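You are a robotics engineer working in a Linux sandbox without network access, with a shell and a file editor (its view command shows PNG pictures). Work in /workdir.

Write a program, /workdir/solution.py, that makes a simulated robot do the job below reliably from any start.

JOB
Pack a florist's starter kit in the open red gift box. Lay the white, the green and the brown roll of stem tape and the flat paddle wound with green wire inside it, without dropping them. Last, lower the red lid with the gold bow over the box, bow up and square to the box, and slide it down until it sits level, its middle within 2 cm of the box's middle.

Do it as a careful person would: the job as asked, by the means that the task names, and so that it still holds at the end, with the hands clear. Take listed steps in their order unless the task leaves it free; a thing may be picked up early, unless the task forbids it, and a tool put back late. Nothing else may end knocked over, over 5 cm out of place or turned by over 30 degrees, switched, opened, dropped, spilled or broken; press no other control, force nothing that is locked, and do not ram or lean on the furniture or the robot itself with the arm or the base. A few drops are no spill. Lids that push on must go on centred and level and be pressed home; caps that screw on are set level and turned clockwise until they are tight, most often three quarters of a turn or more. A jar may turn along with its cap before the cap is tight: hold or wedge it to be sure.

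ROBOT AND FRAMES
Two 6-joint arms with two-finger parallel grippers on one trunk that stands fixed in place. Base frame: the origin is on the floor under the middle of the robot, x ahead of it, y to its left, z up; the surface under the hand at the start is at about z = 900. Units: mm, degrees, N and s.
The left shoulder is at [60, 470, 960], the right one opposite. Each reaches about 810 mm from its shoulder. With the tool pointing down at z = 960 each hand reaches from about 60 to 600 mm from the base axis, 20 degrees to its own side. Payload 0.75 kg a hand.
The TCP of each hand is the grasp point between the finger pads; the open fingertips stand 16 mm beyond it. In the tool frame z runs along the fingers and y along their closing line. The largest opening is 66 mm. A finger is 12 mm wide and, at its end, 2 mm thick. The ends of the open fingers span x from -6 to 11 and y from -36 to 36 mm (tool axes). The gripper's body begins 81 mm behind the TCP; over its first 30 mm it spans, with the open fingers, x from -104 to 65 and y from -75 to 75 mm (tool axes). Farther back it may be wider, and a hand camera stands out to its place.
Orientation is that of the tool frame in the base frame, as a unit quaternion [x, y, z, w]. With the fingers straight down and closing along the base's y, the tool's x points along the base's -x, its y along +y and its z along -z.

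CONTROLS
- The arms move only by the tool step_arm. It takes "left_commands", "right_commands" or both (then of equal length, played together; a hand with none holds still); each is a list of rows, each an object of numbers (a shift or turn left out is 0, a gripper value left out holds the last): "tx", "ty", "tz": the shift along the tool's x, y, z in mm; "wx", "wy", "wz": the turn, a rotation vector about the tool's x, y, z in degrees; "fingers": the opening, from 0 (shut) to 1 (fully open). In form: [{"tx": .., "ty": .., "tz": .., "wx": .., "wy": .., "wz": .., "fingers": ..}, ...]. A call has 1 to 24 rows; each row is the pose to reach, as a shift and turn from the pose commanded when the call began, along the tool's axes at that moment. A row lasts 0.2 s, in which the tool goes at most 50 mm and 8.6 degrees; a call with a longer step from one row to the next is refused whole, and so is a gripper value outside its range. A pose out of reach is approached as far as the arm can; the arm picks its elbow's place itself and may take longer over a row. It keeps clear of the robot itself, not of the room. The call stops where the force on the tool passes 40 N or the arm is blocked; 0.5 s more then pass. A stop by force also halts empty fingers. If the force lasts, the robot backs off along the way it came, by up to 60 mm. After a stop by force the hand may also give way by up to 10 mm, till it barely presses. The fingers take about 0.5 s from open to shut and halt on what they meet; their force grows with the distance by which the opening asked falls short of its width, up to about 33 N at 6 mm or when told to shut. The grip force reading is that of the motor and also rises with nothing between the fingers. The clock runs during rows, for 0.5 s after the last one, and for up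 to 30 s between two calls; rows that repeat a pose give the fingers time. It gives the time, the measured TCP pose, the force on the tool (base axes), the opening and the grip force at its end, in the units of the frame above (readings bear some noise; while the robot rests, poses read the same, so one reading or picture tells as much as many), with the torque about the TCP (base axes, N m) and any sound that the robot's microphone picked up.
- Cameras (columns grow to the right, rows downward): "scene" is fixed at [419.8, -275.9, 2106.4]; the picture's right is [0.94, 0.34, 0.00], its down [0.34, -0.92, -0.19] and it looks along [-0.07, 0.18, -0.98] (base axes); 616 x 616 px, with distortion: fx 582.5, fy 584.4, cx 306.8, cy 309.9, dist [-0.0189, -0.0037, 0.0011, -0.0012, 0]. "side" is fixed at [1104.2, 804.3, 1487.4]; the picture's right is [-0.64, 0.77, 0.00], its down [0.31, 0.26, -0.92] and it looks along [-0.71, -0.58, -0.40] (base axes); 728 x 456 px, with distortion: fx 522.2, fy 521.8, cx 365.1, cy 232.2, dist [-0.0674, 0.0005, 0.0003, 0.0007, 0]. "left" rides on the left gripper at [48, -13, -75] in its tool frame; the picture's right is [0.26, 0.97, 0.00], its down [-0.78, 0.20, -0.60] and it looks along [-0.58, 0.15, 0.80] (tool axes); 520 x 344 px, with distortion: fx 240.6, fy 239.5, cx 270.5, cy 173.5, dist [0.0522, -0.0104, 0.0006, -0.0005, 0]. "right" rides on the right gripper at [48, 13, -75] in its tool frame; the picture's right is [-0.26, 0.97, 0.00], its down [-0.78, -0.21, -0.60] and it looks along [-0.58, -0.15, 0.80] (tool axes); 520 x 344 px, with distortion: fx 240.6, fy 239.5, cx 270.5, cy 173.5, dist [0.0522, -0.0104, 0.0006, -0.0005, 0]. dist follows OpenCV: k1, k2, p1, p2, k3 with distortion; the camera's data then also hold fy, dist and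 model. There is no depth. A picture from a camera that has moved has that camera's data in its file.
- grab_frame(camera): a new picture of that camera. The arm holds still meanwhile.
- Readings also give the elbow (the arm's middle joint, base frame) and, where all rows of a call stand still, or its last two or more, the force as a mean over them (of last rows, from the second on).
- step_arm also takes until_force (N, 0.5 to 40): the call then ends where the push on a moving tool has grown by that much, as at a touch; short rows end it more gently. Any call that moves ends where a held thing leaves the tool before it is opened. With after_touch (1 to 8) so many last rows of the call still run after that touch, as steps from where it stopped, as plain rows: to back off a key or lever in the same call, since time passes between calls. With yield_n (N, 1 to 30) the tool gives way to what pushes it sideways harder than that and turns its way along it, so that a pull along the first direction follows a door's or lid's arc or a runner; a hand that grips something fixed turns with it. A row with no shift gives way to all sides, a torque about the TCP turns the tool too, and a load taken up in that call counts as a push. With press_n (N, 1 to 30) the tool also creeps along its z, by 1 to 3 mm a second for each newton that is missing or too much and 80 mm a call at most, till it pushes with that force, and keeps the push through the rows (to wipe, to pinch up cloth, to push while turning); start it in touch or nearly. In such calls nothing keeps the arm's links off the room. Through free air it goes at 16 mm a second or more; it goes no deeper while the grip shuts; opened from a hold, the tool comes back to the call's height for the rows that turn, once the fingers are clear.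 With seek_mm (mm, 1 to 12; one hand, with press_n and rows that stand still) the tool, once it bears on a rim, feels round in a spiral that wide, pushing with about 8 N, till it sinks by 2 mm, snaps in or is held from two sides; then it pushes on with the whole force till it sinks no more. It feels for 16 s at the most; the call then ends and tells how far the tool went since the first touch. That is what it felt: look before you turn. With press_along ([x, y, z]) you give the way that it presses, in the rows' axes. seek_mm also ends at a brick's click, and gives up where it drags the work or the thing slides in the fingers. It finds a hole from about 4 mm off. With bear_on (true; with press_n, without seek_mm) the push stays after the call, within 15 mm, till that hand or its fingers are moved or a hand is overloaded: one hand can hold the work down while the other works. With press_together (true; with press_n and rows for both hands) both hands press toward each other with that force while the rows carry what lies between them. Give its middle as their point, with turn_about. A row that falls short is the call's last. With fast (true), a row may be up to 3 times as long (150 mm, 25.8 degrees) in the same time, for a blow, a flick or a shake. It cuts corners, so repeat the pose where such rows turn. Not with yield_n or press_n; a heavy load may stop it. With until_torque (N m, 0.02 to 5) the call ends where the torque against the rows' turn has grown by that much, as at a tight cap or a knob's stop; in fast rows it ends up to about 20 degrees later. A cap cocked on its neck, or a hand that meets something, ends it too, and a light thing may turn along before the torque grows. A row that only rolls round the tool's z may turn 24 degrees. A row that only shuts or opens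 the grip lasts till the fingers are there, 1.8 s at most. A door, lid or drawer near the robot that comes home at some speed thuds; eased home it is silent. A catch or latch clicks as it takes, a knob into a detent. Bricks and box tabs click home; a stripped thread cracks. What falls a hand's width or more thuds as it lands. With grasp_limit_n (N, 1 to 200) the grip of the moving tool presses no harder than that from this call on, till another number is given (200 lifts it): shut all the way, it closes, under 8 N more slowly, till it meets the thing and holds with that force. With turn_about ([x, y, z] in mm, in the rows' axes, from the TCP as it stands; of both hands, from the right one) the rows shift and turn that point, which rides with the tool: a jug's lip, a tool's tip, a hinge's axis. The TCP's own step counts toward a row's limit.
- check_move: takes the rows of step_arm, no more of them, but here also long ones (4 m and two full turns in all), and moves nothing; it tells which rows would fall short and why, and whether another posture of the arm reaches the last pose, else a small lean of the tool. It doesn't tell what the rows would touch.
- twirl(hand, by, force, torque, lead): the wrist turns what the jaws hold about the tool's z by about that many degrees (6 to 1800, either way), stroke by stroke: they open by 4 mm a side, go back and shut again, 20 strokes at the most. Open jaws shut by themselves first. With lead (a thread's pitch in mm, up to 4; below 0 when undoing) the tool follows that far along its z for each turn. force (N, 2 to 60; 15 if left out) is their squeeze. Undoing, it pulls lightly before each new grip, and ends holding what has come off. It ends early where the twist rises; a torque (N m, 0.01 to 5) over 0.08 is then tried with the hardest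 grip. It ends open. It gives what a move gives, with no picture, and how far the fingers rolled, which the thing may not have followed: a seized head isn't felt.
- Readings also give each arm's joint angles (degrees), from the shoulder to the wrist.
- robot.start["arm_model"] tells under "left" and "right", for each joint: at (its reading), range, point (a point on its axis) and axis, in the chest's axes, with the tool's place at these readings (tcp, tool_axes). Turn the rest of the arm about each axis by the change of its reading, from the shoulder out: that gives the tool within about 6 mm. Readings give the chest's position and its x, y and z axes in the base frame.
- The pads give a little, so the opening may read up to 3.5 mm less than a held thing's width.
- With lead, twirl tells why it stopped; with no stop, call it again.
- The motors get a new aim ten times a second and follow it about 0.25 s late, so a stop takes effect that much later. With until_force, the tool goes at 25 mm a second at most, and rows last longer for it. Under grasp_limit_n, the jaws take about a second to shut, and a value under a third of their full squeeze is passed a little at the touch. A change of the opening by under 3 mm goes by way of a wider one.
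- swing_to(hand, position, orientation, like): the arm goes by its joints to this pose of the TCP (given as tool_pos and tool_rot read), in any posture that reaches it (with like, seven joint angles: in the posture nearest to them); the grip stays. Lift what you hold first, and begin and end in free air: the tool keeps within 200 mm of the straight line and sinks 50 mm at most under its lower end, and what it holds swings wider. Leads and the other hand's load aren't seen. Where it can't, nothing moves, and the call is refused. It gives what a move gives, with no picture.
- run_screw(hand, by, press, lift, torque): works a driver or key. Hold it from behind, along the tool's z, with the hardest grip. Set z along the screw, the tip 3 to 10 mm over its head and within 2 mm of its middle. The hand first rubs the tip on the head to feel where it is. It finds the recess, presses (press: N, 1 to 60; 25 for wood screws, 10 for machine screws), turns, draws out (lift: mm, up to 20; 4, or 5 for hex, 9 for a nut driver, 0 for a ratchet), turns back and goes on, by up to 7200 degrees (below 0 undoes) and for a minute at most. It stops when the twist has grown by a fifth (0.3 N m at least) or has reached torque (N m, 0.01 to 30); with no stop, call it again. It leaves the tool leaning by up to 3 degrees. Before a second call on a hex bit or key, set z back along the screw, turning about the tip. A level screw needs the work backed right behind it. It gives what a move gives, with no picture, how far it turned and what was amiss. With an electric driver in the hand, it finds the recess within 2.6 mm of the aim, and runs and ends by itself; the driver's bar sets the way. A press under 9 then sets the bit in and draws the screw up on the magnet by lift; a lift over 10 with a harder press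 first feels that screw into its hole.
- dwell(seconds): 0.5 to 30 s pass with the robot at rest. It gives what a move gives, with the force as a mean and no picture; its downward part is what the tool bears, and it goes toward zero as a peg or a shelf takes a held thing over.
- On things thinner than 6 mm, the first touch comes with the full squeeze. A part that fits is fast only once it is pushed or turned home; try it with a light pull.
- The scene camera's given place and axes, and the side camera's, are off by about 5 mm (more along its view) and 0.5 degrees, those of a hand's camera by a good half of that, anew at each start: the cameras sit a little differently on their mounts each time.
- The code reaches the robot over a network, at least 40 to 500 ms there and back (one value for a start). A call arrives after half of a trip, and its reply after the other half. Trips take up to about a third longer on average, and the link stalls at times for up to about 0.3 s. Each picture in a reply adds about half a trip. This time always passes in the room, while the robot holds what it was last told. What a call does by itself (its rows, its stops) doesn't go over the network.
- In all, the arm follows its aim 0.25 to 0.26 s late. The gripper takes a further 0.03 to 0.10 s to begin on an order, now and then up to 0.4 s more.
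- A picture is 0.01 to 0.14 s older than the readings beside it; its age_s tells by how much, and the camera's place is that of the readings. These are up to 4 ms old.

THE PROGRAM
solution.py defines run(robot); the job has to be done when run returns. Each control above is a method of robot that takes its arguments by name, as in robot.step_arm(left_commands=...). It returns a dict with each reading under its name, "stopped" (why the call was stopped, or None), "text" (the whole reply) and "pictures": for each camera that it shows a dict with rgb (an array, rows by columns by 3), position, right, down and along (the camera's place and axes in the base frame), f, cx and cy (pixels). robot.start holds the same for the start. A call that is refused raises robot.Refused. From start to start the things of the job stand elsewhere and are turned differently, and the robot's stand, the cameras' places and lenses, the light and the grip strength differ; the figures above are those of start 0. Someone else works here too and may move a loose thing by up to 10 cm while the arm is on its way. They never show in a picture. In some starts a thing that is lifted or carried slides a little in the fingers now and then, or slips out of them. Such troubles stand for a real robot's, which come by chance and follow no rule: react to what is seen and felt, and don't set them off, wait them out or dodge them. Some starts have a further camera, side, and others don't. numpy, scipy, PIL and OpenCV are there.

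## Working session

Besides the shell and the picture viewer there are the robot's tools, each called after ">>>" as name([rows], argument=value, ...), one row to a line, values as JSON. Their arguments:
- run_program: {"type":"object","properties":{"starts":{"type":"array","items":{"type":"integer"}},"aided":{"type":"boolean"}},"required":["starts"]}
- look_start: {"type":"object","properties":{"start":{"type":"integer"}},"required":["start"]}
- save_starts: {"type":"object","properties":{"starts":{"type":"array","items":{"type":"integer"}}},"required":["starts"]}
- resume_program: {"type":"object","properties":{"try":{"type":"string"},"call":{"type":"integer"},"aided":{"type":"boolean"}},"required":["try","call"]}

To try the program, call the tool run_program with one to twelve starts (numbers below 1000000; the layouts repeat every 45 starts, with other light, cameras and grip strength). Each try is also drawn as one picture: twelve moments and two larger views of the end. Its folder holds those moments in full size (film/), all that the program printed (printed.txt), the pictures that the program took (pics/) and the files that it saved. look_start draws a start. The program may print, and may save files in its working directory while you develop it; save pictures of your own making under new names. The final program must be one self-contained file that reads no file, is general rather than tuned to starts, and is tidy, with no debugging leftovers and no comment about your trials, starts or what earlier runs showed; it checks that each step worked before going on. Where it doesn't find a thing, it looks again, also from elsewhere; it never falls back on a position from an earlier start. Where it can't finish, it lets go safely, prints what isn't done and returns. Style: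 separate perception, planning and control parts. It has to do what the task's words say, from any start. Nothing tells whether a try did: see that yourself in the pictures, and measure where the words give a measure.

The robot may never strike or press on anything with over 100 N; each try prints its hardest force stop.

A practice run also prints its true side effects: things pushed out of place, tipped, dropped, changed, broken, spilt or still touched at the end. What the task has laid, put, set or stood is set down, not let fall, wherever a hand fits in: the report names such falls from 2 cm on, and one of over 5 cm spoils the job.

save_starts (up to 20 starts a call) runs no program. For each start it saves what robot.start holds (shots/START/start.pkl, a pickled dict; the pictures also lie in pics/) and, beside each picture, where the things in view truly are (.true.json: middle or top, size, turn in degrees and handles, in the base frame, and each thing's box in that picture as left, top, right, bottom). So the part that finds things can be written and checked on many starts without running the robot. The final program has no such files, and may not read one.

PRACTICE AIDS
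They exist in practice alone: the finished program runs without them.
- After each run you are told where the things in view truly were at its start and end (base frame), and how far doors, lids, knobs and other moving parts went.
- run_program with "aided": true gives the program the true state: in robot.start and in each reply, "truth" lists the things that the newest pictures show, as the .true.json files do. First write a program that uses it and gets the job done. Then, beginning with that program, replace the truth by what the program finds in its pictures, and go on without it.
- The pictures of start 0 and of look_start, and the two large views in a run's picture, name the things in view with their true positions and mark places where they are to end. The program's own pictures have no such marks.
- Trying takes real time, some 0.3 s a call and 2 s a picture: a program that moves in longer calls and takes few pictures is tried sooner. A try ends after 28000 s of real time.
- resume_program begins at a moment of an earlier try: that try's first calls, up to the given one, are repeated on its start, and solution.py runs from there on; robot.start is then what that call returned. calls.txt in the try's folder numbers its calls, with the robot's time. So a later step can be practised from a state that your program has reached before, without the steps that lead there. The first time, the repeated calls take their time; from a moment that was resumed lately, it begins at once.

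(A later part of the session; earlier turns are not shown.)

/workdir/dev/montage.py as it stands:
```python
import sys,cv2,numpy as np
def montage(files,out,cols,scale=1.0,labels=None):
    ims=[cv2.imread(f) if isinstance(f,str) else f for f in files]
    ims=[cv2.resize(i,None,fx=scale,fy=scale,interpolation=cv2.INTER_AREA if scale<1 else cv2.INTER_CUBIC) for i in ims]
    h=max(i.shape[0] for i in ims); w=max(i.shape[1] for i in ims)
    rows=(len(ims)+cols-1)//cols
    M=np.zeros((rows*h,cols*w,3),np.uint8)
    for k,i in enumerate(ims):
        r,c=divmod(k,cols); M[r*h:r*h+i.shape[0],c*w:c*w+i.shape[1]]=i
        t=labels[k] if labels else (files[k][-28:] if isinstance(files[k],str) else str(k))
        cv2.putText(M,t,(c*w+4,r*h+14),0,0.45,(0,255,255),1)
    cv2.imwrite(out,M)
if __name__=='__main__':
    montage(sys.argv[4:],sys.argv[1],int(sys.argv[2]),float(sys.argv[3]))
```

```bash
cd /workdir; mkdir -p src; cat > src/a_geometry.py <<'E'
import itertools
from dataclasses import dataclass, field, replace

import cv2
import numpy as np
from scipy.spatial import ConvexHull
from scipy.spatial.transform import Rotation

# ======================================================================================
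# Geometry (mm and degrees, in the robot's base frame unless told otherwise)
# ======================================================================================

UP = np.array([0.0, 0.0, 1.0])


def turn(vector):
    """Rotation matrix of a rotation vector in degrees."""
    return cv2.Rodrigues(np.radians(np.asarray(vector, float)))[0]


def turn_vector(matrix):
    return Rotation.from_matrix(matrix).as_rotvec(degrees=True)


def wrap(angle, period=360.0):
    return (angle + period / 2) % period - period / 2


def heading(vector):
    return np.degrees(np.arctan2(vector[1], vector[0]))


def length(vector):
    return float(np.linalg.norm(vector))


def unit(vectors):
    return vectors / np.maximum(np.linalg.norm(vectors, axis=-1, keepdims=True), 1e-9)


class Pose:
    """A rigid placement: origin p and axes R (as columns)."""

    def __init__(self, p=(0, 0, 0), R=np.eye(3)):
        self.p = np.asarray(p, float)
        self.R = np.asarray(R, float)

    @staticmethod
    def level(x, y, z, yaw=0.0):
        return Pose((x, y, z), turn((0, 0, yaw)))

    def __matmul__(self, other):
        return Pose(self.p + self.R @ other.p, self.R @ other.R)

    def inverse(self):
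        return Pose(-self.R.T @ self.p, self.R.T)

    def apply(self, points):
        return np.asarray(points, float) @ self.R.T + self.p

    def local(self, points):
        return (np.asarray(points, float) - self.p) @ self.R

    def shifted(self, shift):
        return Pose(self.p + shift, self.R)

    def nudged(self, step):
        """Shifted by step[:3] and turned about its own origin by step[3:], in outer axes."""
        return Pose(self.p + step[:3], turn(step[3:]) @ self.R)

    def step_to(self, other):
        return np.r_[other.p - self.p, turn_vector(other.R @ self.R.T)]

    @property
    def yaw(self):
        return heading(self.R[:, 0])

    @property
    def tilt(self):
        return float(np.degrees(np.arccos(np.clip(self.R[2, 2], -1, 1))))


class Solid:
    """A convex piece of one material."""

    def __init__(self, corners, material):
        self.corners = np.asarray(corners, float)
        self.material = material
        hull = ConvexHull(self.corners)
        self.planes = np.unique(hull.equations.round(6), axis=0)
        self.facets = hull.equations
        self.sides = np.array([(i, j) for i, row in enumerate(hull.neighbors) for j in row if i < j])
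        self.edges = self.corners[[np.intersect1d(*hull.simplices[pair]) for pair in self.sides]]
        self.middle = self.corners.mean(axis=0)

    def outline(self, eye):
        """The edges that bound it as seen from eye."""
        facing = self.facets[:, :3] @ eye + self.facets[:, 3] > 0
        return self.edges[facing[self.sides[:, 0]] != facing[self.sides[:, 1]]]

    def entry(self, eye, rays):
        """How far along each ray from eye it begins (inf where the ray misses)."""
        height = self.planes[:, :3] @ eye + self.planes[:, 3]
        rate = rays @ self.planes[:, :3].T
        rate[np.abs(rate) < 1e-9] = 1e-9
        reach = -height / rate
        near = np.where(rate < 0, reach, -np.inf).max(axis=1)
        far = np.where(rate > 0, reach, np.inf).min(axis=1)
        return np.where((near < far) & (near > 0), near, np.inf)

    def gap(self, points):
        """Roughly how far the points are outside it (below zero: inside)."""
        return (points @ self.planes[:, :3].T + self.planes[:, 3]).max(axis=-1)


def block(xs, ys, zs, material, rounding=0.0):
    corners = np.array(list(itertools.product(xs, ys, zs)), float)
    if rounding:
        outward = np.sign(corners - corners.mean(axis=0))
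        ways = unit(np.array(list(itertools.product((0, 1), repeat=3))[1:], float))
        corners = np.concatenate([corners + rounding * outward * (way - 1) for way in ways])
    return Solid(corners, material)


def disc(radius, zs, material, sides=24):
    angles = np.arange(sides) * 2 * np.pi / sides
    radius = radius / np.sqrt(np.cos(np.pi / sides))
    return Solid([(radius * np.cos(a), radius * np.sin(a), z) for a in angles for z in zs], material)


def both(half):
    return (-half, half)
E
cat > dev/tri.py <<'E'
import pickle,numpy as np,cv2,json,sys
sys.path.insert(0,'dev')
from montage import montage
# mean finger image in a normalised (tool-frame) camera
acc={}
for s in (2,3,7,14):
    L=pickle.load(open(f'runs/004_start{s}/log.pkl','rb'))
    for t,r,e in L:
        if t=='pic' and e[0]!='scene':
            h=e[0]; w=round(e[1][h+'_gripper_width']/33)
            acc.setdefault((s,h,w),[]).append(r['pictures'][h]['rgb'][...,::-1].astype(np.float32))
ims=[np.clip(np.median(acc[3,h,w],0)*1.5,0,255).astype(np.uint8) for h in ('left','right') for w in (2,1,0)]
montage(ims,'v/a.png',3,1.25)
p=pickle.load(open('shots/3/start.pkl','rb'))['pictures']
for h in ('left','right'): print({k:v for k,v in p[h].items() if k!='rgb'})
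from scipy.spatial.transform import Rotation as Rot
for s in range(6):
  d=pickle.load(open(f'shots/{s}/start.pkl','rb'))
  for h in ('left','right'):
    R=Rot.from_quat(d[h+'_tool_rot']); q=d['pictures'][h]
    print(s,h,R.inv().apply(q['position']-d[h+'_tool_pos']).round(1),R.inv().apply(q['along']).round(3),R.inv().apply(q['right']).round(3),q['f'],q['cx'],q['cy'],q['dist'],q['rgb'].shape)
E
python3 dev/tri.py
```

```text
{'position': array([ 251.5,  458.2, 1233.6]), 'right': array([-2.531e-01,  9.675e-01,  2.000e-04]), 'down': array([0.7798, 0.2039, 0.5919]), 'along': array([ 0.5725,  0.15  , -0.8061]), 'f': 240.6, 'cx': 270.5, 'cy': 173.5, 'fy': 239.5, 'dist': array([ 0.0522, -0.0104,  0.0006, -0.0005,  0.    ]), 'model': 'radial', 'age_s': 0.027}
{'position': array([ 251.9, -174.6, 1234.3]), 'right': array([ 0.257 ,  0.9663, -0.0107]), 'down': array([ 0.7789, -0.2005,  0.5943]), 'along': array([ 0.5722, -0.1611, -0.8041]), 'f': 240.6, 'cx': 270.5, 'cy': 173.5, 'fy': 239.5, 'dist': array([ 0.0522, -0.0104,  0.0006, -0.0005,  0.    ]), 'model': 'radial', 'age_s': 0.02}
0 left [ 48.3 -11.8 -74.3] [-0.578  0.152  0.801] [0.254 0.967 0.   ] 240.6 270.5 173.5 [ 0.0522 -0.0104  0.0006 -0.0005  0.    ] (344, 520, 3)
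0 right [ 47.6  13.3 -75.3] [-0.577 -0.154  0.802] [-0.258  0.966 -0.   ] 240.6 270.5 173.5 [ 0.0522 -0.0104  0.0006 -0.0005  0.    ] (344, 520, 3)
1 left [ 47.7 -13.6 -74.7] [-0.577  0.155  0.802] [ 0.257  0.966 -0.002] 240.6 270.5 173.5 [ 0.0522 -0.0104  0.0006 -0.0005  0.    ] (344, 520, 3)
1 right [ 48.5  12.1 -75.3] [-0.578 -0.151  0.802] [-0.256  0.967 -0.002] 240.6 270.5 173.5 [ 0.0522 -0.0104  0.0006 -0.0005  0.    ] (344, 520, 3)
2 left [ 47.8 -12.1 -74.6] [-0.578  0.153  0.801] [0.257 0.966 0.001] 240.6 270.5 173.5 [ 0.0522 -0.0104  0.0006 -0.0005  0.    ] (344, 520, 3)
2 right [ 47.7  13.2 -75.1] [-0.578 -0.153  0.802] [-0.255  0.967  0.001] 240.6 270.5 173.5 [ 0.0522 -0.0104  0.0006 -0.0005  0.    ] (344, 520, 3)
3 left [ 49.5 -12.1 -74.8] [-0.579  0.153  0.801] [ 0.255  0.967 -0.   ] 240.6 270.5 173.5 [ 0.0522 -0.0104  0.0006 -0.0005  0.    ] (344, 520, 3)
3 right [ 48.8  13.4 -75.2] [-0.577 -0.155  0.802] [-0.257  0.966  0.001] 240.6 270.5 173.5 [ 0.0522 -0.0104  0.0006 -0.0005  0.    ] (344, 520, 3)
4 left [ 48.3 -14.  -74.9] [-0.578  0.153  0.802] [ 0.255  0.967 -0.   ] 240.6 270.5 173.5 [ 0.0522 -0.0104  0.0006 -0.0005  0.    ] (344, 520, 3)
4 right [ 48.8  12.  -75.5] [-0.579 -0.152  0.801] [-0.256  0.967 -0.001] 240.6 270.5 173.5 [ 0.0522 -0.0104  0.0006 -0.0005  0.    ] (344, 520, 3)
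5 left [ 48.3 -13.8 -74.7] [-0.578  0.153  0.802] [0.256 0.967 0.   ] 240.6 270.5 173.5 [ 0.0522 -0.0104  0.0006 -0.0005  0.    ] (344, 520, 3)
5 right [ 48.5  12.4 -75.4] [-0.577 -0.154  0.802] [-0.256  0.967  0.002] 240.6 270.5 173.5 [ 0.0522 -0.0104  0.0006 -0.0005  0.    ] (344, 520, 3)
```

View /workdir/v/a.png

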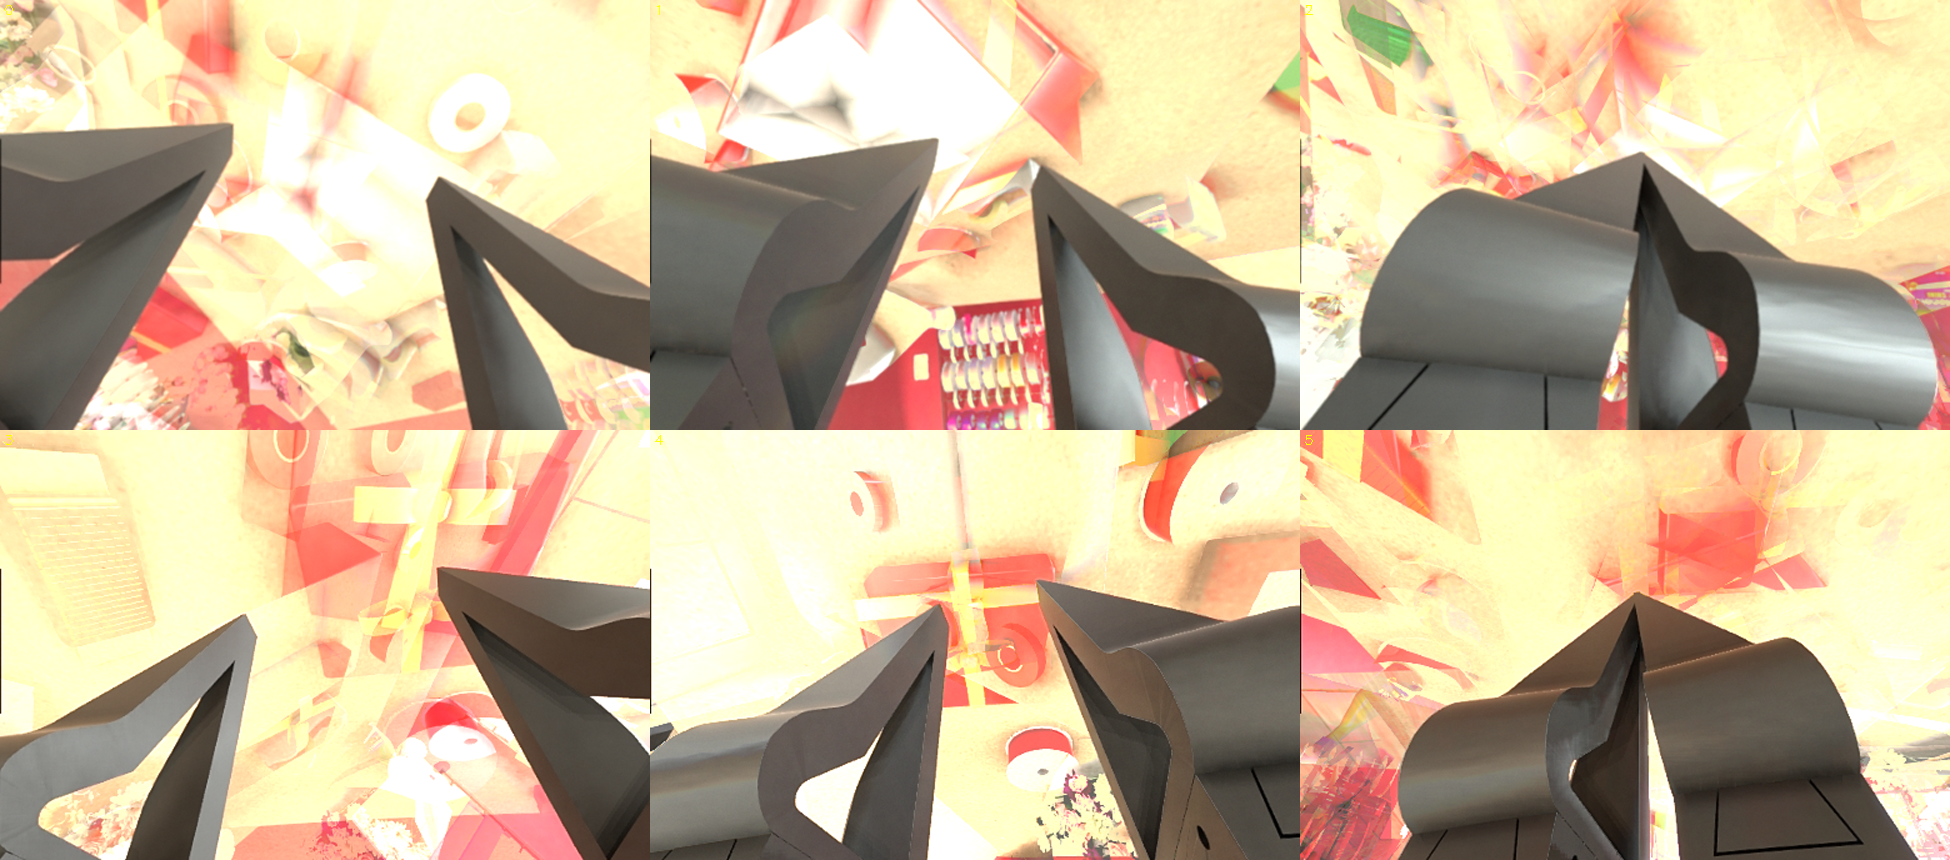

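```bash
cd /workdir; cat > dev/tri2.py <<'E'
import numpy as np,cv2
K=np.array([[240.6,0,270.5],[0,239.5,173.5],[0,0,1]]);D=np.array([0.0522,-0.0104,0.0006,-0.0005,0])
def cam(h):
    s=1 if h=='right' else -1
    al=np.array([-0.578,-0.153*s,0.802]); r=np.array([-0.256*s,0.967,0]); d=np.cross(al,r)
    return np.array([48.3,12.8*s,-75]),np.array([r,d,al]).T
def ray(h,w,side,uv):
    c,R=cam(h); n=cv2.undistortPoints(np.array([[uv]],float)/1.25,K,D)[0,0]; d=R@np.r_[n,1]
    m=np.array([1,side,1]); return c*m-[0,w/2,0], d*m/np.linalg.norm(d)
def tri(obs):
    A=np.zeros((3,3));b=np.zeros(3)
    for o in obs:
        c,d=ray(*o);M=np.eye(3)-np.outer(d,d);A+=M;b+=M@c
    p=np.linalg.solve(A,b); return p.round(1),[round(np.linalg.norm(np.cross(p-ray(*o)[0],ray(*o)[1])),1) for o in obs]
print('tip+x',tri([('left',66,-1,(232,124)),('left',66,1,(440,177)),('right',66,-1,(246,184)),('right',66,1,(439,138)),('left',0,1,(341,153)),('right',0,1,(338,163))]))
print('tip-x',tri([('left',66,-1,(232,155)),('left',66,1,(427,201)),('right',66,-1,(257,207)),('right',66,1,(440,167))]))
def line(obs):
    N=[];B=[]
    for h,w,s,a,b in obs:
        c,d1=ray(h,w,s,a);_,d2=ray(h,w,s,b);n=np.cross(d1,d2);n/=np.linalg.norm(n);N.append(n);B.append(n@c)
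    N=np.array(N);B=np.array(B)
    for z in (16,0,-20,-40):
        xy=np.linalg.lstsq(N[:,:2],B-N[:,2]*z,rcond=None)[0]; print('  z',z,xy.round(1),(N@np.r_[xy,z]-B).round(1))
print('outer +x edge'); line([('left',66,-1,(225,124),(0,135)),('left',66,1,(445,179),(610,289)),('right',66,-1,(242,186),(40,287)),('right',66,1,(445,139),(649,160)),('left',0,-1,(335,155),(205,200)),('left',0,1,(346,157),(487,256)),('right',0,-1,(333,166),(200,265)),('right',0,1,(345,166),(480,215))])
print('inner -x edge'); line([('left',66,-1,(232,155),(80,430)),('left',66,1,(427,201),(470,430)),('right',66,-1,(257,207),(212,430)),('right',66,1,(440,167),(585,430)),('left',33,1,(381,185),(396,430)),('right',33,-1,(298,200),(282,430))])
print('bulge'); line([('left',0,-1,(175,190),(335,232)),('left',0,1,(410,251),(540,266)),('right',0,-1,(160,272),(290,256)),('right',0,1,(350,240),(480,210)),('left',33,-1,(0,160),(170,198)),('right',33,1,(480,218),(649,177))][:0]+[('left',66,-1,(232,155),(80,430)),('left',66,1,(427,201),(470,430))])
for o in [('left',0,-1,(175,190)),('left',0,-1,(335,232)),('left',0,1,(410,251)),('left',0,1,(540,266)),('left',0,-1,(62,330)),('left',0,1,(632,360))]:
    c,d=ray(*o); print(o,[(c+d*(z-c[2])/d[2]).round(1) for z in (-35,-45,-55)])
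print(tri([('left',0,-1,(160,189)),('left',0,1,(550,268)),('right',0,-1,(150,274)),('right',0,1,(490,208))]))
print(tri([('left',0,-1,(337,233)),('left',0,1,(400,251)),('right',0,-1,(290,256)),('right',0,1,(343,241))]))
print(tri([('left',0,-1,(63,352)),('left',0,1,(630,425)),('right',0,-1,(108,400)),('right',0,1,(560,338))]))
E
python3 dev/tri2.py
```

```text
tip+x (array([ 6.2,  0.7, 16.6]), [np.float64(3.0), np.float64(1.7), np.float64(2.4), np.float64(1.7), np.float64(2.3), np.float64(1.9)])
tip-x (array([-5.4,  1.8, 18.9]), [np.float64(2.2), np.float64(1.7), np.float64(2.0), np.float64(2.0)])
outer +x edge
  z 16 [6.5 0.5] [ 2.7  2.  -2.  -1.6  1.6  0.7 -2.2 -1.3]
  z 0 [9.4 8.4] [ 2.7  0.6 -1.1 -1.5  1.6  0.7 -2.1 -1. ]
  z -20 [13.1 18.3] [ 2.8 -1.2  0.  -1.3  1.5  0.8 -1.9 -0.6]
  z -40 [16.7 28.3] [ 2.8 -2.9  1.2 -1.1  1.4  0.8 -1.7 -0.2]
inner -x edge
  z 16 [-6.8  1.9] [ 2.   1.6 -1.4 -0.8 -0.1 -1.3]
  z 0 [-12.3   3.1] [ 2.1  1.5 -1.2 -0.5 -0.4 -1.5]
  z -20 [-19.2   4.7] [ 2.2  1.3 -0.8 -0.  -0.9 -1.7]
  z -40 [-26.1   6.2] [ 2.3  1.1 -0.4  0.4 -1.4 -1.9]
bulge
  z 16 [-7.6  4.3] [0. 0.]
  z 0 [-14.1   6. ] [0. 0.]
  z -20 [-22.1   8.1] [0. 0.]
  z -40 [-30.2  10.1] [0. 0.]
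('left', 0, -1, (175, 190)) [array([ 18.1,  30.7, -35. ]), array([ 25.6,  26.2, -45. ]), array([ 33.2,  21.7, -55. ])]
('left', 0, -1, (335, 232)) [array([ 16.2,   4.9, -35. ]), array([ 24.2,   6.8, -45. ]), array([ 32.2,   8.8, -55. ])]
('left', 0, 1, (410, 251)) [array([ 15.3,   9.4, -35. ]), array([ 23.6,   3.8, -45. ]), array([ 31.8,  -1.7, -55. ])]
('left', 0, 1, (540, 266)) [array([ 18. ,  33.8, -35. ]), array([ 25.6,  22.1, -45. ]), array([ 33.2,  10.5, -55. ])]
('left', 0, -1, (62, 330)) [array([-25.9,  55.6, -35. ]), array([ -7.3,  44.9, -45. ]), array([ 11.2,  34.2, -55. ])]
('left', 0, 1, (632, 360)) [array([ -4.1,  74.4, -35. ]), array([  9. ,  52.6, -45. ]), array([ 22.1,  30.8, -55. ])]
(array([ 21.1,  28. , -40.7]), [np.float64(2.1), np.float64(1.5), np.float64(1.9), np.float64(1.7)])
(array([ 17.2,   5.1, -38.2]), [np.float64(1.1), np.float64(1.0), np.float64(1.5), np.float64(0.4)])
(array([ 17.4,  27.1, -59.4]), [np.float64(2.2), np.float64(2.2), np.float64(3.1), np.float64(1.3)])
```

```bash
cd /workdir; cat >> src/a_geometry.py <<'E'


class Frame:
    """A pose that may ride on another frame and may carry solids."""

    def __init__(self, pose, parent=None, solids=(), name=""):
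        self.pose, self.parent, self.solids, self.name = pose, parent, solids, name

    @property
    def world(self):
        return self.parent.world @ self.pose if self.parent else self.pose

    def rides_on(self, other):
        return self is other or (self.parent is not None and self.parent.rides_on(other))

    def attach(self, parent):
        """Ride on another frame (None: on none) from now on, without moving."""
        world = self.world
        self.parent, self.pose = parent, parent.world.inverse() @ world if parent else world

    def gap(self, points):
        local = self.world.local(points)
        return np.min([solid.gap(local) for solid in self.solids], axis=0)
E
cat > src/b_shapes.py <<'E'


# ======================================================================================
# Shapes of the things and of the hand. A thing's origin is the middle of its foot.
# ======================================================================================

TABLE_Z = 900.0
ROLL_RADIUS, ROLL_HEIGHT, CORE_RADIUS = 33.0, 13.0, 12.5
PADDLE_HEIGHT, PADDLE_WIDTH = 18.0, 50.0
BOX_HALF, BOX_INNER_HALF, BOX_HEIGHT, BOX_FLOOR = 80.0, 77.5, 72.0, 3.5
LID_HALF, LID_HEIGHT, KNOT_HEIGHT = 84.0, 30.0, 52.0
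FINGER_REACH, FULL_OPENING = 16.0, 66.0

COLOURS = {
    "table": (172, 138, 104), "red": (190, 46, 42), "gold": (208, 178, 82),
    "lining": (196, 191, 187), "white": (222, 217, 210), "green": (76, 114, 60),
    "brown": (120, 90, 68), "core": (186, 156, 116), "hole": (56, 40, 28),
    "wire": (32, 86, 38), "wood": (204, 170, 116), "finger": (60, 58, 58),
}


def roll_shape(colour):
    top = ROLL_HEIGHT
    return [disc(ROLL_RADIUS, (0, top), colour),
            disc(CORE_RADIUS + 2, (top, top + 0.05), "core", 16),
            disc(CORE_RADIUS, (top, top + 0.1), "hole", 16)]


def paddle_shape():
    return [block(both(42), both(PADDLE_WIDTH / 2), (0, PADDLE_HEIGHT), "wire", rounding=5),
            block((42, 60), both(22), (7.5, 10.5), "wood"),
            block((-60, -42), both(22), (7.5, 10.5), "wood")]


def box_shape():
    solids = [block(both(BOX_INNER_HALF), both(BOX_INNER_HALF), (0, BOX_FLOOR), "lining")]
    for inner, outer, material in ((BOX_HALF - 0.6, BOX_HALF, "red"),
                                   (BOX_INNER_HALF, BOX_HALF - 0.6, "lining")):
        for side in (-1, 1):
            across = (side * inner, side * outer)
            solids.append(block(across, both(outer), (0, BOX_HEIGHT), material))
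            solids.append(block(both(outer), across, (0, BOX_HEIGHT), material))
    return solids


def lid_shape():
    """The ribbon runs along x, the loops of the bow along y."""
    top = LID_HEIGHT
    solids = [block(both(LID_HALF), both(LID_HALF), (0, top), "red", rounding=2),
              block(both(LID_HALF + 0.4), both(9), (0.3, top + 0.4), "gold"),
              block(both(9), both(8), (top, KNOT_HEIGHT), "gold", rounding=5)]
    angles = np.arange(12) * np.pi / 6
    for side in (-1, 1):
        solids.append(Solid([(x, side * (26 + 22 * np.cos(a)), top + 11 + 10 * np.sin(a))
                             for a in angles for x in both(9)], "gold"))
    return solids


def finger_shape(side):
    """In the tool's axes, with the pad at y = 0."""
    blade = [(x, y, FINGER_REACH) for x in both(6) for y in (0, 1.5)]
    blade += [(x, y, -40) for x in (-26, 16.5) for y in (0, 28)]
    root = [(x, y, z) for x, z in ((18, -34), (22, -41), (22, -52), (17, -66), (-28, -40), (-28, -66))
            for y in (1, 29)]
    return [Solid(np.array(corners) * (1, side, 1), material)
            for corners, material in ((blade, "finger"), (root, "arm"))]
E
cat > src/c_perception.py <<'E'


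# ======================================================================================
# Perception: the outlines of the shapes are fitted to colour steps in the pictures
# ======================================================================================

def tone(rgb):
    """Colour as log ratios and (less trusted) log brightness: steps in it hardly depend on light."""
    r, g, b = np.moveaxis(np.log(np.asarray(rgb, np.float32) + 12), -1, 0)
    return np.stack([0.2 * (r + g + b), r - g, g - b], axis=-1)


MATERIALS = list(COLOURS) + ["arm"]
TONES = tone(list(COLOURS.values()) + [COLOURS["finger"]])


class Picture:
    """One picture and its camera, a frame with axes right, down and along."""

    def __init__(self, data, camera=None):
        self.rgb = np.asarray(data["rgb"], np.float32)
        self.tone = tone(cv2.GaussianBlur(self.rgb, (0, 0), 0.6))
        self.size = np.array(self.rgb.shape[1::-1])
        self.focal = np.array([data["f"], data.get("fy", data["f"])], float)
        self.centre = np.array([data["cx"], data["cy"]], float)
        self.dist = np.asarray(data.get("dist", np.zeros(5)), float)
        self.camera = camera or Frame(self.given_pose(data))

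    @staticmethod
    def given_pose(data):
        u, _, v = np.linalg.svd(np.array([data["right"], data["down"], data["along"]], float).T)
        return Pose(data["position"], u @ v)

    def project(self, points):
        """Pixels of points; those far outside the view get a pixel outside the picture."""
        q = self.camera.world.local(points)
        x, y = np.moveaxis(q[..., :2] / np.maximum(q[..., 2:], 1e-3), -1, 0)
        r2 = np.minimum(x * x + y * y, 3.0)
        k1, k2, p1, p2, k3 = self.dist
        gain = 1 + r2 * (k1 + r2 * (k2 + r2 * k3))
        bent = np.stack([x * gain + 2 * p1 * x * y + p2 * (r2 + 2 * x * x),
                         y * gain + 2 * p2 * x * y + p1 * (r2 + 2 * y * y)], axis=-1)
        return np.where((r2 < 3.0)[..., None], bent * self.focal + self.centre, -1e4)

    def rays(self, pixels):
        flat = (np.asarray(pixels, float).reshape(-1, 1, 2) - self.centre) / self.focal
        flat = cv2.undistortPoints(flat, np.eye(3), self.dist)[:, 0]
        return unit(np.c_[flat, np.ones(len(flat))]) @ self.camera.world.R.T

    def on_level(self, pixels, z):
        eye, rays = self.camera.world.p, self.rays(pixels)
        return eye + rays * ((z - eye[2]) / rays[:, 2])[:, None]

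    def holds(self, pixels, margin=3):
        return np.all((pixels >= margin) & (pixels <= self.size - 1 - margin), axis=-1)


def lookup(image, pixels):
    pixels = np.ascontiguousarray(pixels, np.float32)
    return cv2.remap(image, pixels, None, cv2.INTER_LINEAR, borderMode=cv2.BORDER_REPLICATE)


def cast(eye, rays, bodies):
    """Distance, material and body (-1: the table) that each ray meets first."""
    depth = np.full(len(rays), np.inf)
    material, owner = np.zeros(len(rays), int), np.full(len(rays), -1)
    for index, body in enumerate(bodies):
        pose = body.world
        local_eye, local_rays = pose.local(eye), rays @ pose.R
        for solid in body.solids:
            entry = solid.entry(local_eye, local_rays)
            nearer = entry < depth
            depth[nearer], owner[nearer] = entry[nearer], index
            material[nearer] = MATERIALS.index(solid.material)
    return depth, material, owner


class Outline:
    """Points on the visible edges of the tracked bodies, and the colour step due at each."""

    SPACING = 3.0

    def __init__(self, picture, tracked, bodies):
        self.picture = picture
        eye = picture.camera.world.p
        parts = [self.edge_points(body, eye) for body in tracked]
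        points, tangents = (np.concatenate([part[i] for part in parts]) for i in (0, 1))
        owner = np.concatenate([np.full(len(part[0]), i) for i, part in enumerate(parts)])
        pixels = picture.project(points)
        keep = picture.holds(pixels, 5)
        points, tangents, owner, pixels = points[keep], tangents[keep], owner[keep], pixels[keep]
        along = unit(picture.project(points + 0.1 * tangents) - pixels)
        normals = along[:, ::-1] * (1, -1)
        keep, steps = self.visible_steps(points, pixels, normals, tracked, bodies)
        self.points, self.owner, self.pixels = points[keep], owner[keep], pixels[keep]
        self.normals, self.steps = normals[keep], steps[keep]

    def edge_points(self, body, eye):
        pose = body.world
        edges = pose.apply(np.concatenate([solid.outline(pose.local(eye)) for solid in body.solids]))
        spans = edges[:, 1] - edges[:, 0]
        sights = edges.mean(axis=1) - eye
        seen = np.linalg.norm(np.cross(spans, sights), axis=1) / (sights ** 2).sum(axis=1)
        counts = np.minimum(np.round(seen * self.picture.focal[0] / self.SPACING), 80).astype(int)
        edge = np.repeat(np.arange(len(edges)), counts)
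        share = (np.arange(len(edge)) - (np.cumsum(counts) - counts)[edge] + 0.5) / counts[edge]
        return edges[edge, 0] + spans[edge] * share[:, None], unit(spans[edge])

    def visible_steps(self, points, pixels, normals, tracked, bodies):
        count, eye = len(points), self.picture.camera.world.p
        if not count:
            return np.zeros(0, bool), np.zeros((0, 3))
        probes = np.concatenate([pixels + shift * normals for shift in (0, -1.5, 1.5, -5, 5)])
        depth, material, owner = (a.reshape(5, count) for a in cast(eye, self.picture.rays(probes), bodies))
        distance = np.linalg.norm(points - eye, axis=1)
        steps = TONES[material[2]] - TONES[material[1]]
        foreign = np.array([body not in tracked for body in bodies] + [False])[owner]
        masked = (material == MATERIALS.index("arm")) | (foreign & (material == MATERIALS.index("finger")))
        hidden = (depth[0] < distance - 3) | (masked & (depth < distance + 40)).any(axis=0)
        hidden |= (np.maximum(depth[1], depth[2]) < distance - 3)
        return ~hidden & (np.linalg.norm(steps, axis=1) > 0.1), steps

    def likeness(self, found):
        """How well found colour steps (points by tries by 3) agree with those due, from 0 to 1."""
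        due = np.linalg.norm(self.steps, axis=1)[:, None]
        part = np.maximum(np.einsum("ntc,nc->nt", found, self.steps) / due, 0)
        agreement = part ** 2 / ((found ** 2).sum(axis=2) + 1e-4)
        return agreement * np.tanh(part / (0.3 * due + 0.06))

    def search(self, reach):
        """Offset along each normal to the best colour step within reach, and its likeness."""
        offsets = np.arange(-reach - 3.5, reach + 3.6, 0.5)
        lines = self.pixels[:, None] + offsets[:, None] * self.normals[:, None]
        sideways = self.normals[:, None, ::-1] * (1, -1)
        tones, rgb = (sum(lookup(image, lines + k * sideways) for k in (-1, 0, 1)) / 3
                      for image in (self.picture.tone, self.picture.rgb))
        likeness = self.likeness(tones[:, 6:] - tones[:, :-6])[:, 4:-4]
        contrast = np.linalg.norm(rgb[:, 4:] - rgb[:, :-4], axis=2)[:, 4:-4]
        before, at, after = contrast[:, :-2], contrast[:, 1:-1], contrast[:, 2:]
        offsets = offsets[7:-7]
        merit = likeness * ((at >= before) & (at >= after)) * (1 - 0.4 * (offsets / reach) ** 2)
        best = np.arange(len(merit)), merit.argmax(axis=1)
        fine = 0.25 * (after - before)[best] / np.maximum((2 * at - before - after)[best], 1e-3)
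        return offsets[best[1]] + np.clip(fine, -0.25, 0.25), likeness[best] * (merit[best] > 0)

    def best_shifts(self, reach, count=3):
        """The few shifts of the whole outline within reach that suit the picture best."""
        grid = np.arange(-reach, reach + 0.1, 2.0)
        shifts = np.stack(np.meshgrid(grid, grid), axis=-1).reshape(-1, 2)
        smooth = cv2.GaussianBlur(self.picture.tone, (0, 0), 1.2)
        spots = (self.pixels[:, None] + shifts).astype(np.float32)
        across = 3 * self.normals[:, None].astype(np.float32)
        score = self.likeness(lookup(smooth, spots + across) - lookup(smooth, spots - across)).mean(axis=0)
        peaks = score == cv2.dilate(score.reshape(len(grid), -1), np.ones((5, 5))).ravel()
        return shifts[np.argsort(-score * peaks)[:count]]

    def slopes(self, tracked, frames):
        """How far each point moves along its normal for a small step of each frame."""
        gradient = np.stack([((self.picture.project(self.points + 0.1 * axis) - self.pixels)
                              * self.normals).sum(axis=1) / 0.1 for axis in np.eye(3)], axis=1)
        columns = []
        for frame in frames:
            rides = np.array([body.rides_on(frame) for body in tracked], float)[self.owner]
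            sign = rides - self.picture.camera.rides_on(frame)
            axes = frame.parent.world.R if frame.parent else np.eye(3)
            moment = np.radians(np.cross(self.points - frame.world.p, gradient))
            columns.append(sign[:, None] * np.c_[gradient @ axes, moment @ axes])
        return np.hstack(columns)


@dataclass
class Fit:
    """The outcome of a fit: matched and due edge points of each body, and the spread left."""
    matched: dict
    due: dict
    spread: dict
    cost: float

    def share(self, *bodies):
        bodies = bodies or self.due
        return sum(self.matched[b] for b in bodies) / max(sum(self.due[b] for b in bodies), 1)

    def confirms(self, body, share=0.5, points=12):
        return self.matched[body] >= points and self.share(body) >= share

    @property
    def merit(self):
        return self.share() - 0.004 * self.cost


class Fitter:
    """Moves some frames, each held near its pose by a spread, till the outlines suit the pictures."""

    NOISE = 1.5

    def __init__(self, pictures, tracked, bodies, spreads):
        self.pictures, self.tracked, self.bodies = pictures, list(tracked), list(bodies)
        self.frames = list(spreads)
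        self.priors = [frame.pose for frame in self.frames]
        self.stiffness = np.diag(np.maximum(np.concatenate(list(spreads.values())), 1e-3) ** -2.0)

    def offset(self):
        return np.concatenate([prior.step_to(f.pose) for prior, f in zip(self.priors, self.frames)])

    def place(self, poses):
        for frame, pose in zip(self.frames, poses):
            frame.pose = pose

    def outlines(self):
        found = (Outline(picture, self.tracked, self.bodies) for picture in self.pictures)
        return [outline for outline in found if len(outline.points)]

    def solve(self, slopes, offsets, weights, scale):
        step, offset = np.zeros(slopes.shape[1]), self.offset()
        for width in (3 * scale, 2 * scale, scale, scale):
            robust = weights / (1 + ((offsets - slopes @ step) / width) ** 2) ** 2 / self.NOISE ** 2
            normal = slopes.T @ (slopes * robust[:, None]) + self.stiffness
            step = np.linalg.solve(normal, slopes.T @ (robust * offsets) - self.stiffness @ offset)
        self.place([f.pose.nudged(part) for f, part in zip(self.frames, step.reshape(-1, 6))])
        return step, normal

    def refine(self, reaches=(8, 5, 3, 3)):
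        matched, due = np.zeros((2, len(self.tracked)))
        normal = self.stiffness
        for reach in reaches:
            outlines = self.outlines()
            if not outlines:
                break
            slopes = np.vstack([o.slopes(self.tracked, self.frames) for o in outlines])
            offsets, weights = np.hstack([o.search(reach) for o in outlines])
            step, normal = self.solve(slopes, offsets, weights, 0.5 + reach / 3)
            owner = np.concatenate([o.owner for o in outlines])
            good = (np.abs(offsets - slopes @ step) < 1.5) & (weights > 0.3)
            matched, due = (np.bincount(owner, w, len(self.tracked)) for w in (good, None))
        spread = np.sqrt(np.diag(np.linalg.inv(normal))).reshape(-1, 6)
        return Fit(dict(zip(self.tracked, matched)), dict(zip(self.tracked, due)),
                   dict(zip(self.frames, spread)), self.offset() @ self.stiffness @ self.offset())

    def search(self, reach, reaches=(10, 6, 4, 3, 3)):
        """Like refine, for outlines that may be many pixels off in the first picture."""
        start = [frame.pose for frame in self.frames]
        outline = Outline(self.pictures[0], self.tracked, self.bodies)
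        if not len(outline.points):
            return self.refine(reaches)
        slopes, tries = outline.slopes(self.tracked, self.frames), []
        for shift in outline.best_shifts(reach):
            self.place(start)
            self.solve(slopes, outline.normals @ shift, np.full(len(slopes), 20 / len(slopes)), reach)
            tries.append((self.refine(reaches), [frame.pose for frame in self.frames]))
            if tries[-1][0].merit > 0.75:
                break
        fit, poses = max(tries, key=lambda entry: entry[0].merit)
        self.place(poses)
        return fit
E
cat > dev/build.sh <<'E'
cd /workdir; cat src/*.py > dev/lib.py
E
sh dev/build.sh
cat > dev/util.py <<'E'
import sys,json,pickle; sys.path.insert(0,'/workdir/dev')
from lib import *
from montage import montage
np.set_printoptions(precision=2,suppress=True,linewidth=170)
def truth_bodies(things,lid_yaw=0):
    out={}; cols=['white','green','brown']
    for t in things:
        if 'centre' not in t: continue
        p=Pose.level(t['centre'][0],t['centre'][1],t['foot_top_z'][0],t['yaw']); n=t['name']
        if n=='stem tape': c=cols.pop(0); out[c]=Frame(p,solids=roll_shape(c),name=c)
        elif n=='gift box': out['box']=Frame(p,solids=box_shape(),name='box')
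        elif n=='box lid': out['lid']=Frame(p@Pose.level(0,0,0,lid_yaw),solids=lid_shape(),name='lid')
        elif n.startswith('paddle'): out['paddle']=Frame(p,solids=paddle_shape(),name='paddle')
    return out
def shot(s):
    return pickle.load(open(f'/workdir/shots/{s}/start.pkl','rb')), json.load(open(f'/workdir/shots/{s}/pics/000_scene.true.json'))['things']
def draw(pic,tracked,bodies,z=2,crop=None):
    im=cv2.resize(pic.rgb[...,::-1].astype(np.uint8),None,fx=z,fy=z,interpolation=cv2.INTER_CUBIC)
    o=Outline(pic,list(tracked),list(bodies))
    if len(o.points):
        off,w=o.search(3)
        for p,f,k in zip(o.pixels,off,w):
            c=(255,255,0) if k>0.3 and abs(f)<1.5 else (255,0,255)
            cv2.circle(im,tuple(np.round(((p+0.5)*z-0.5)*8).astype(int)),6,c,-1,cv2.LINE_AA,3)
        if crop:
            c=(o.pixels.min(0)+o.pixels.max(0))/2*z; x,y=np.maximum(c-np.array(crop)/2,0).astype(int); im=im[y:y+crop[1],x:x+crop[0]]
    return im
E
cat > dev/t1.py <<'E'
from util import *
import time
ims=[]
for s in (1,3,6,8):
    d,T=shot(s); B=truth_bodies(T)
    for cam in ('scene','side'):
        pic=Picture(d['pictures'][cam]); p0=pic.camera.pose; t=time.time()
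        f=Fitter([pic],B.values(),B.values(),{pic.camera:[5,5,5,.5,.5,.5]}).search(12)
        print(s,cam,p0.step_to(pic.camera.pose),{b.name:round(f.share(b),2) for b in f.due},round(time.time()-t,2))
        if s in (3,6): ims.append(draw(pic,B.values(),B.values(),2.5,(950,700)))
montage(ims,'/workdir/v/a.png',2)
E
python3 dev/t1.py
```

```text
1 scene [-2.85 -0.81 -2.19 -0.01  0.13  0.33] {'white': np.float64(0.9), 'green': np.float64(0.9), 'brown': np.float64(0.9), 'paddle': np.float64(0.96), 'lid': np.float64(0.49), 'box': np.float64(0.8)} 0.52
1 side [-6.   -1.59  0.46  0.04 -0.37 -0.12] {'white': np.float64(0.89), 'green': np.float64(0.8), 'brown': np.float64(0.94), 'paddle': np.float64(0.88), 'lid': np.float64(0.61), 'box': np.float64(0.94)} 0.63
3 scene [ 2.65 -3.41  2.09  0.03  0.16 -0.48] {'white': np.float64(1.0), 'green': np.float64(0.66), 'brown': np.float64(0.61), 'paddle': np.float64(0.75), 'lid': np.float64(0.57), 'box': np.float64(0.81)} 2.1
3 side [-1.44  0.58  2.99 -0.07 -0.06 -0.27] {'white': np.float64(0.91), 'green': np.float64(0.93), 'brown': np.float64(0.93), 'paddle': np.float64(0.78), 'lid': np.float64(0.49), 'box': np.float64(0.96)} 0.6
6 scene [-0.8  -1.29 -0.46  0.25 -0.18  0.47] {'white': np.float64(1.0), 'green': np.float64(0.91), 'brown': np.float64(0.86), 'paddle': np.float64(0.96), 'lid': np.float64(0.6), 'box': np.float64(0.75)} 0.56
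6 side [-7.27  1.48  1.35 -0.17 -0.14 -0.15] {'white': np.float64(0.92), 'green': np.float64(0.91), 'brown': np.float64(0.76), 'paddle': np.float64(0.76), 'lid': np.float64(0.63), 'box': np.float64(0.96)} 0.72
8 scene [-2.02 -1.62 -0.36  0.21 -0.2  -0.96] {'white': np.float64(1.0), 'green': np.float64(0.9), 'brown': np.float64(0.83), 'paddle': np.float64(0.94), 'lid': np.float64(0.55), 'box': np.float64(0.71)} 1.49
8 side [-3.29  7.02  0.7  -0.23 -0.06 -0.09] {'white': np.float64(0.86), 'green': np.float64(0.96), 'brown': np.float64(0.91), 'paddle': np.float64(0.78), 'lid': np.float64(0.63), 'box': np.float64(0.91)} 0.61
```

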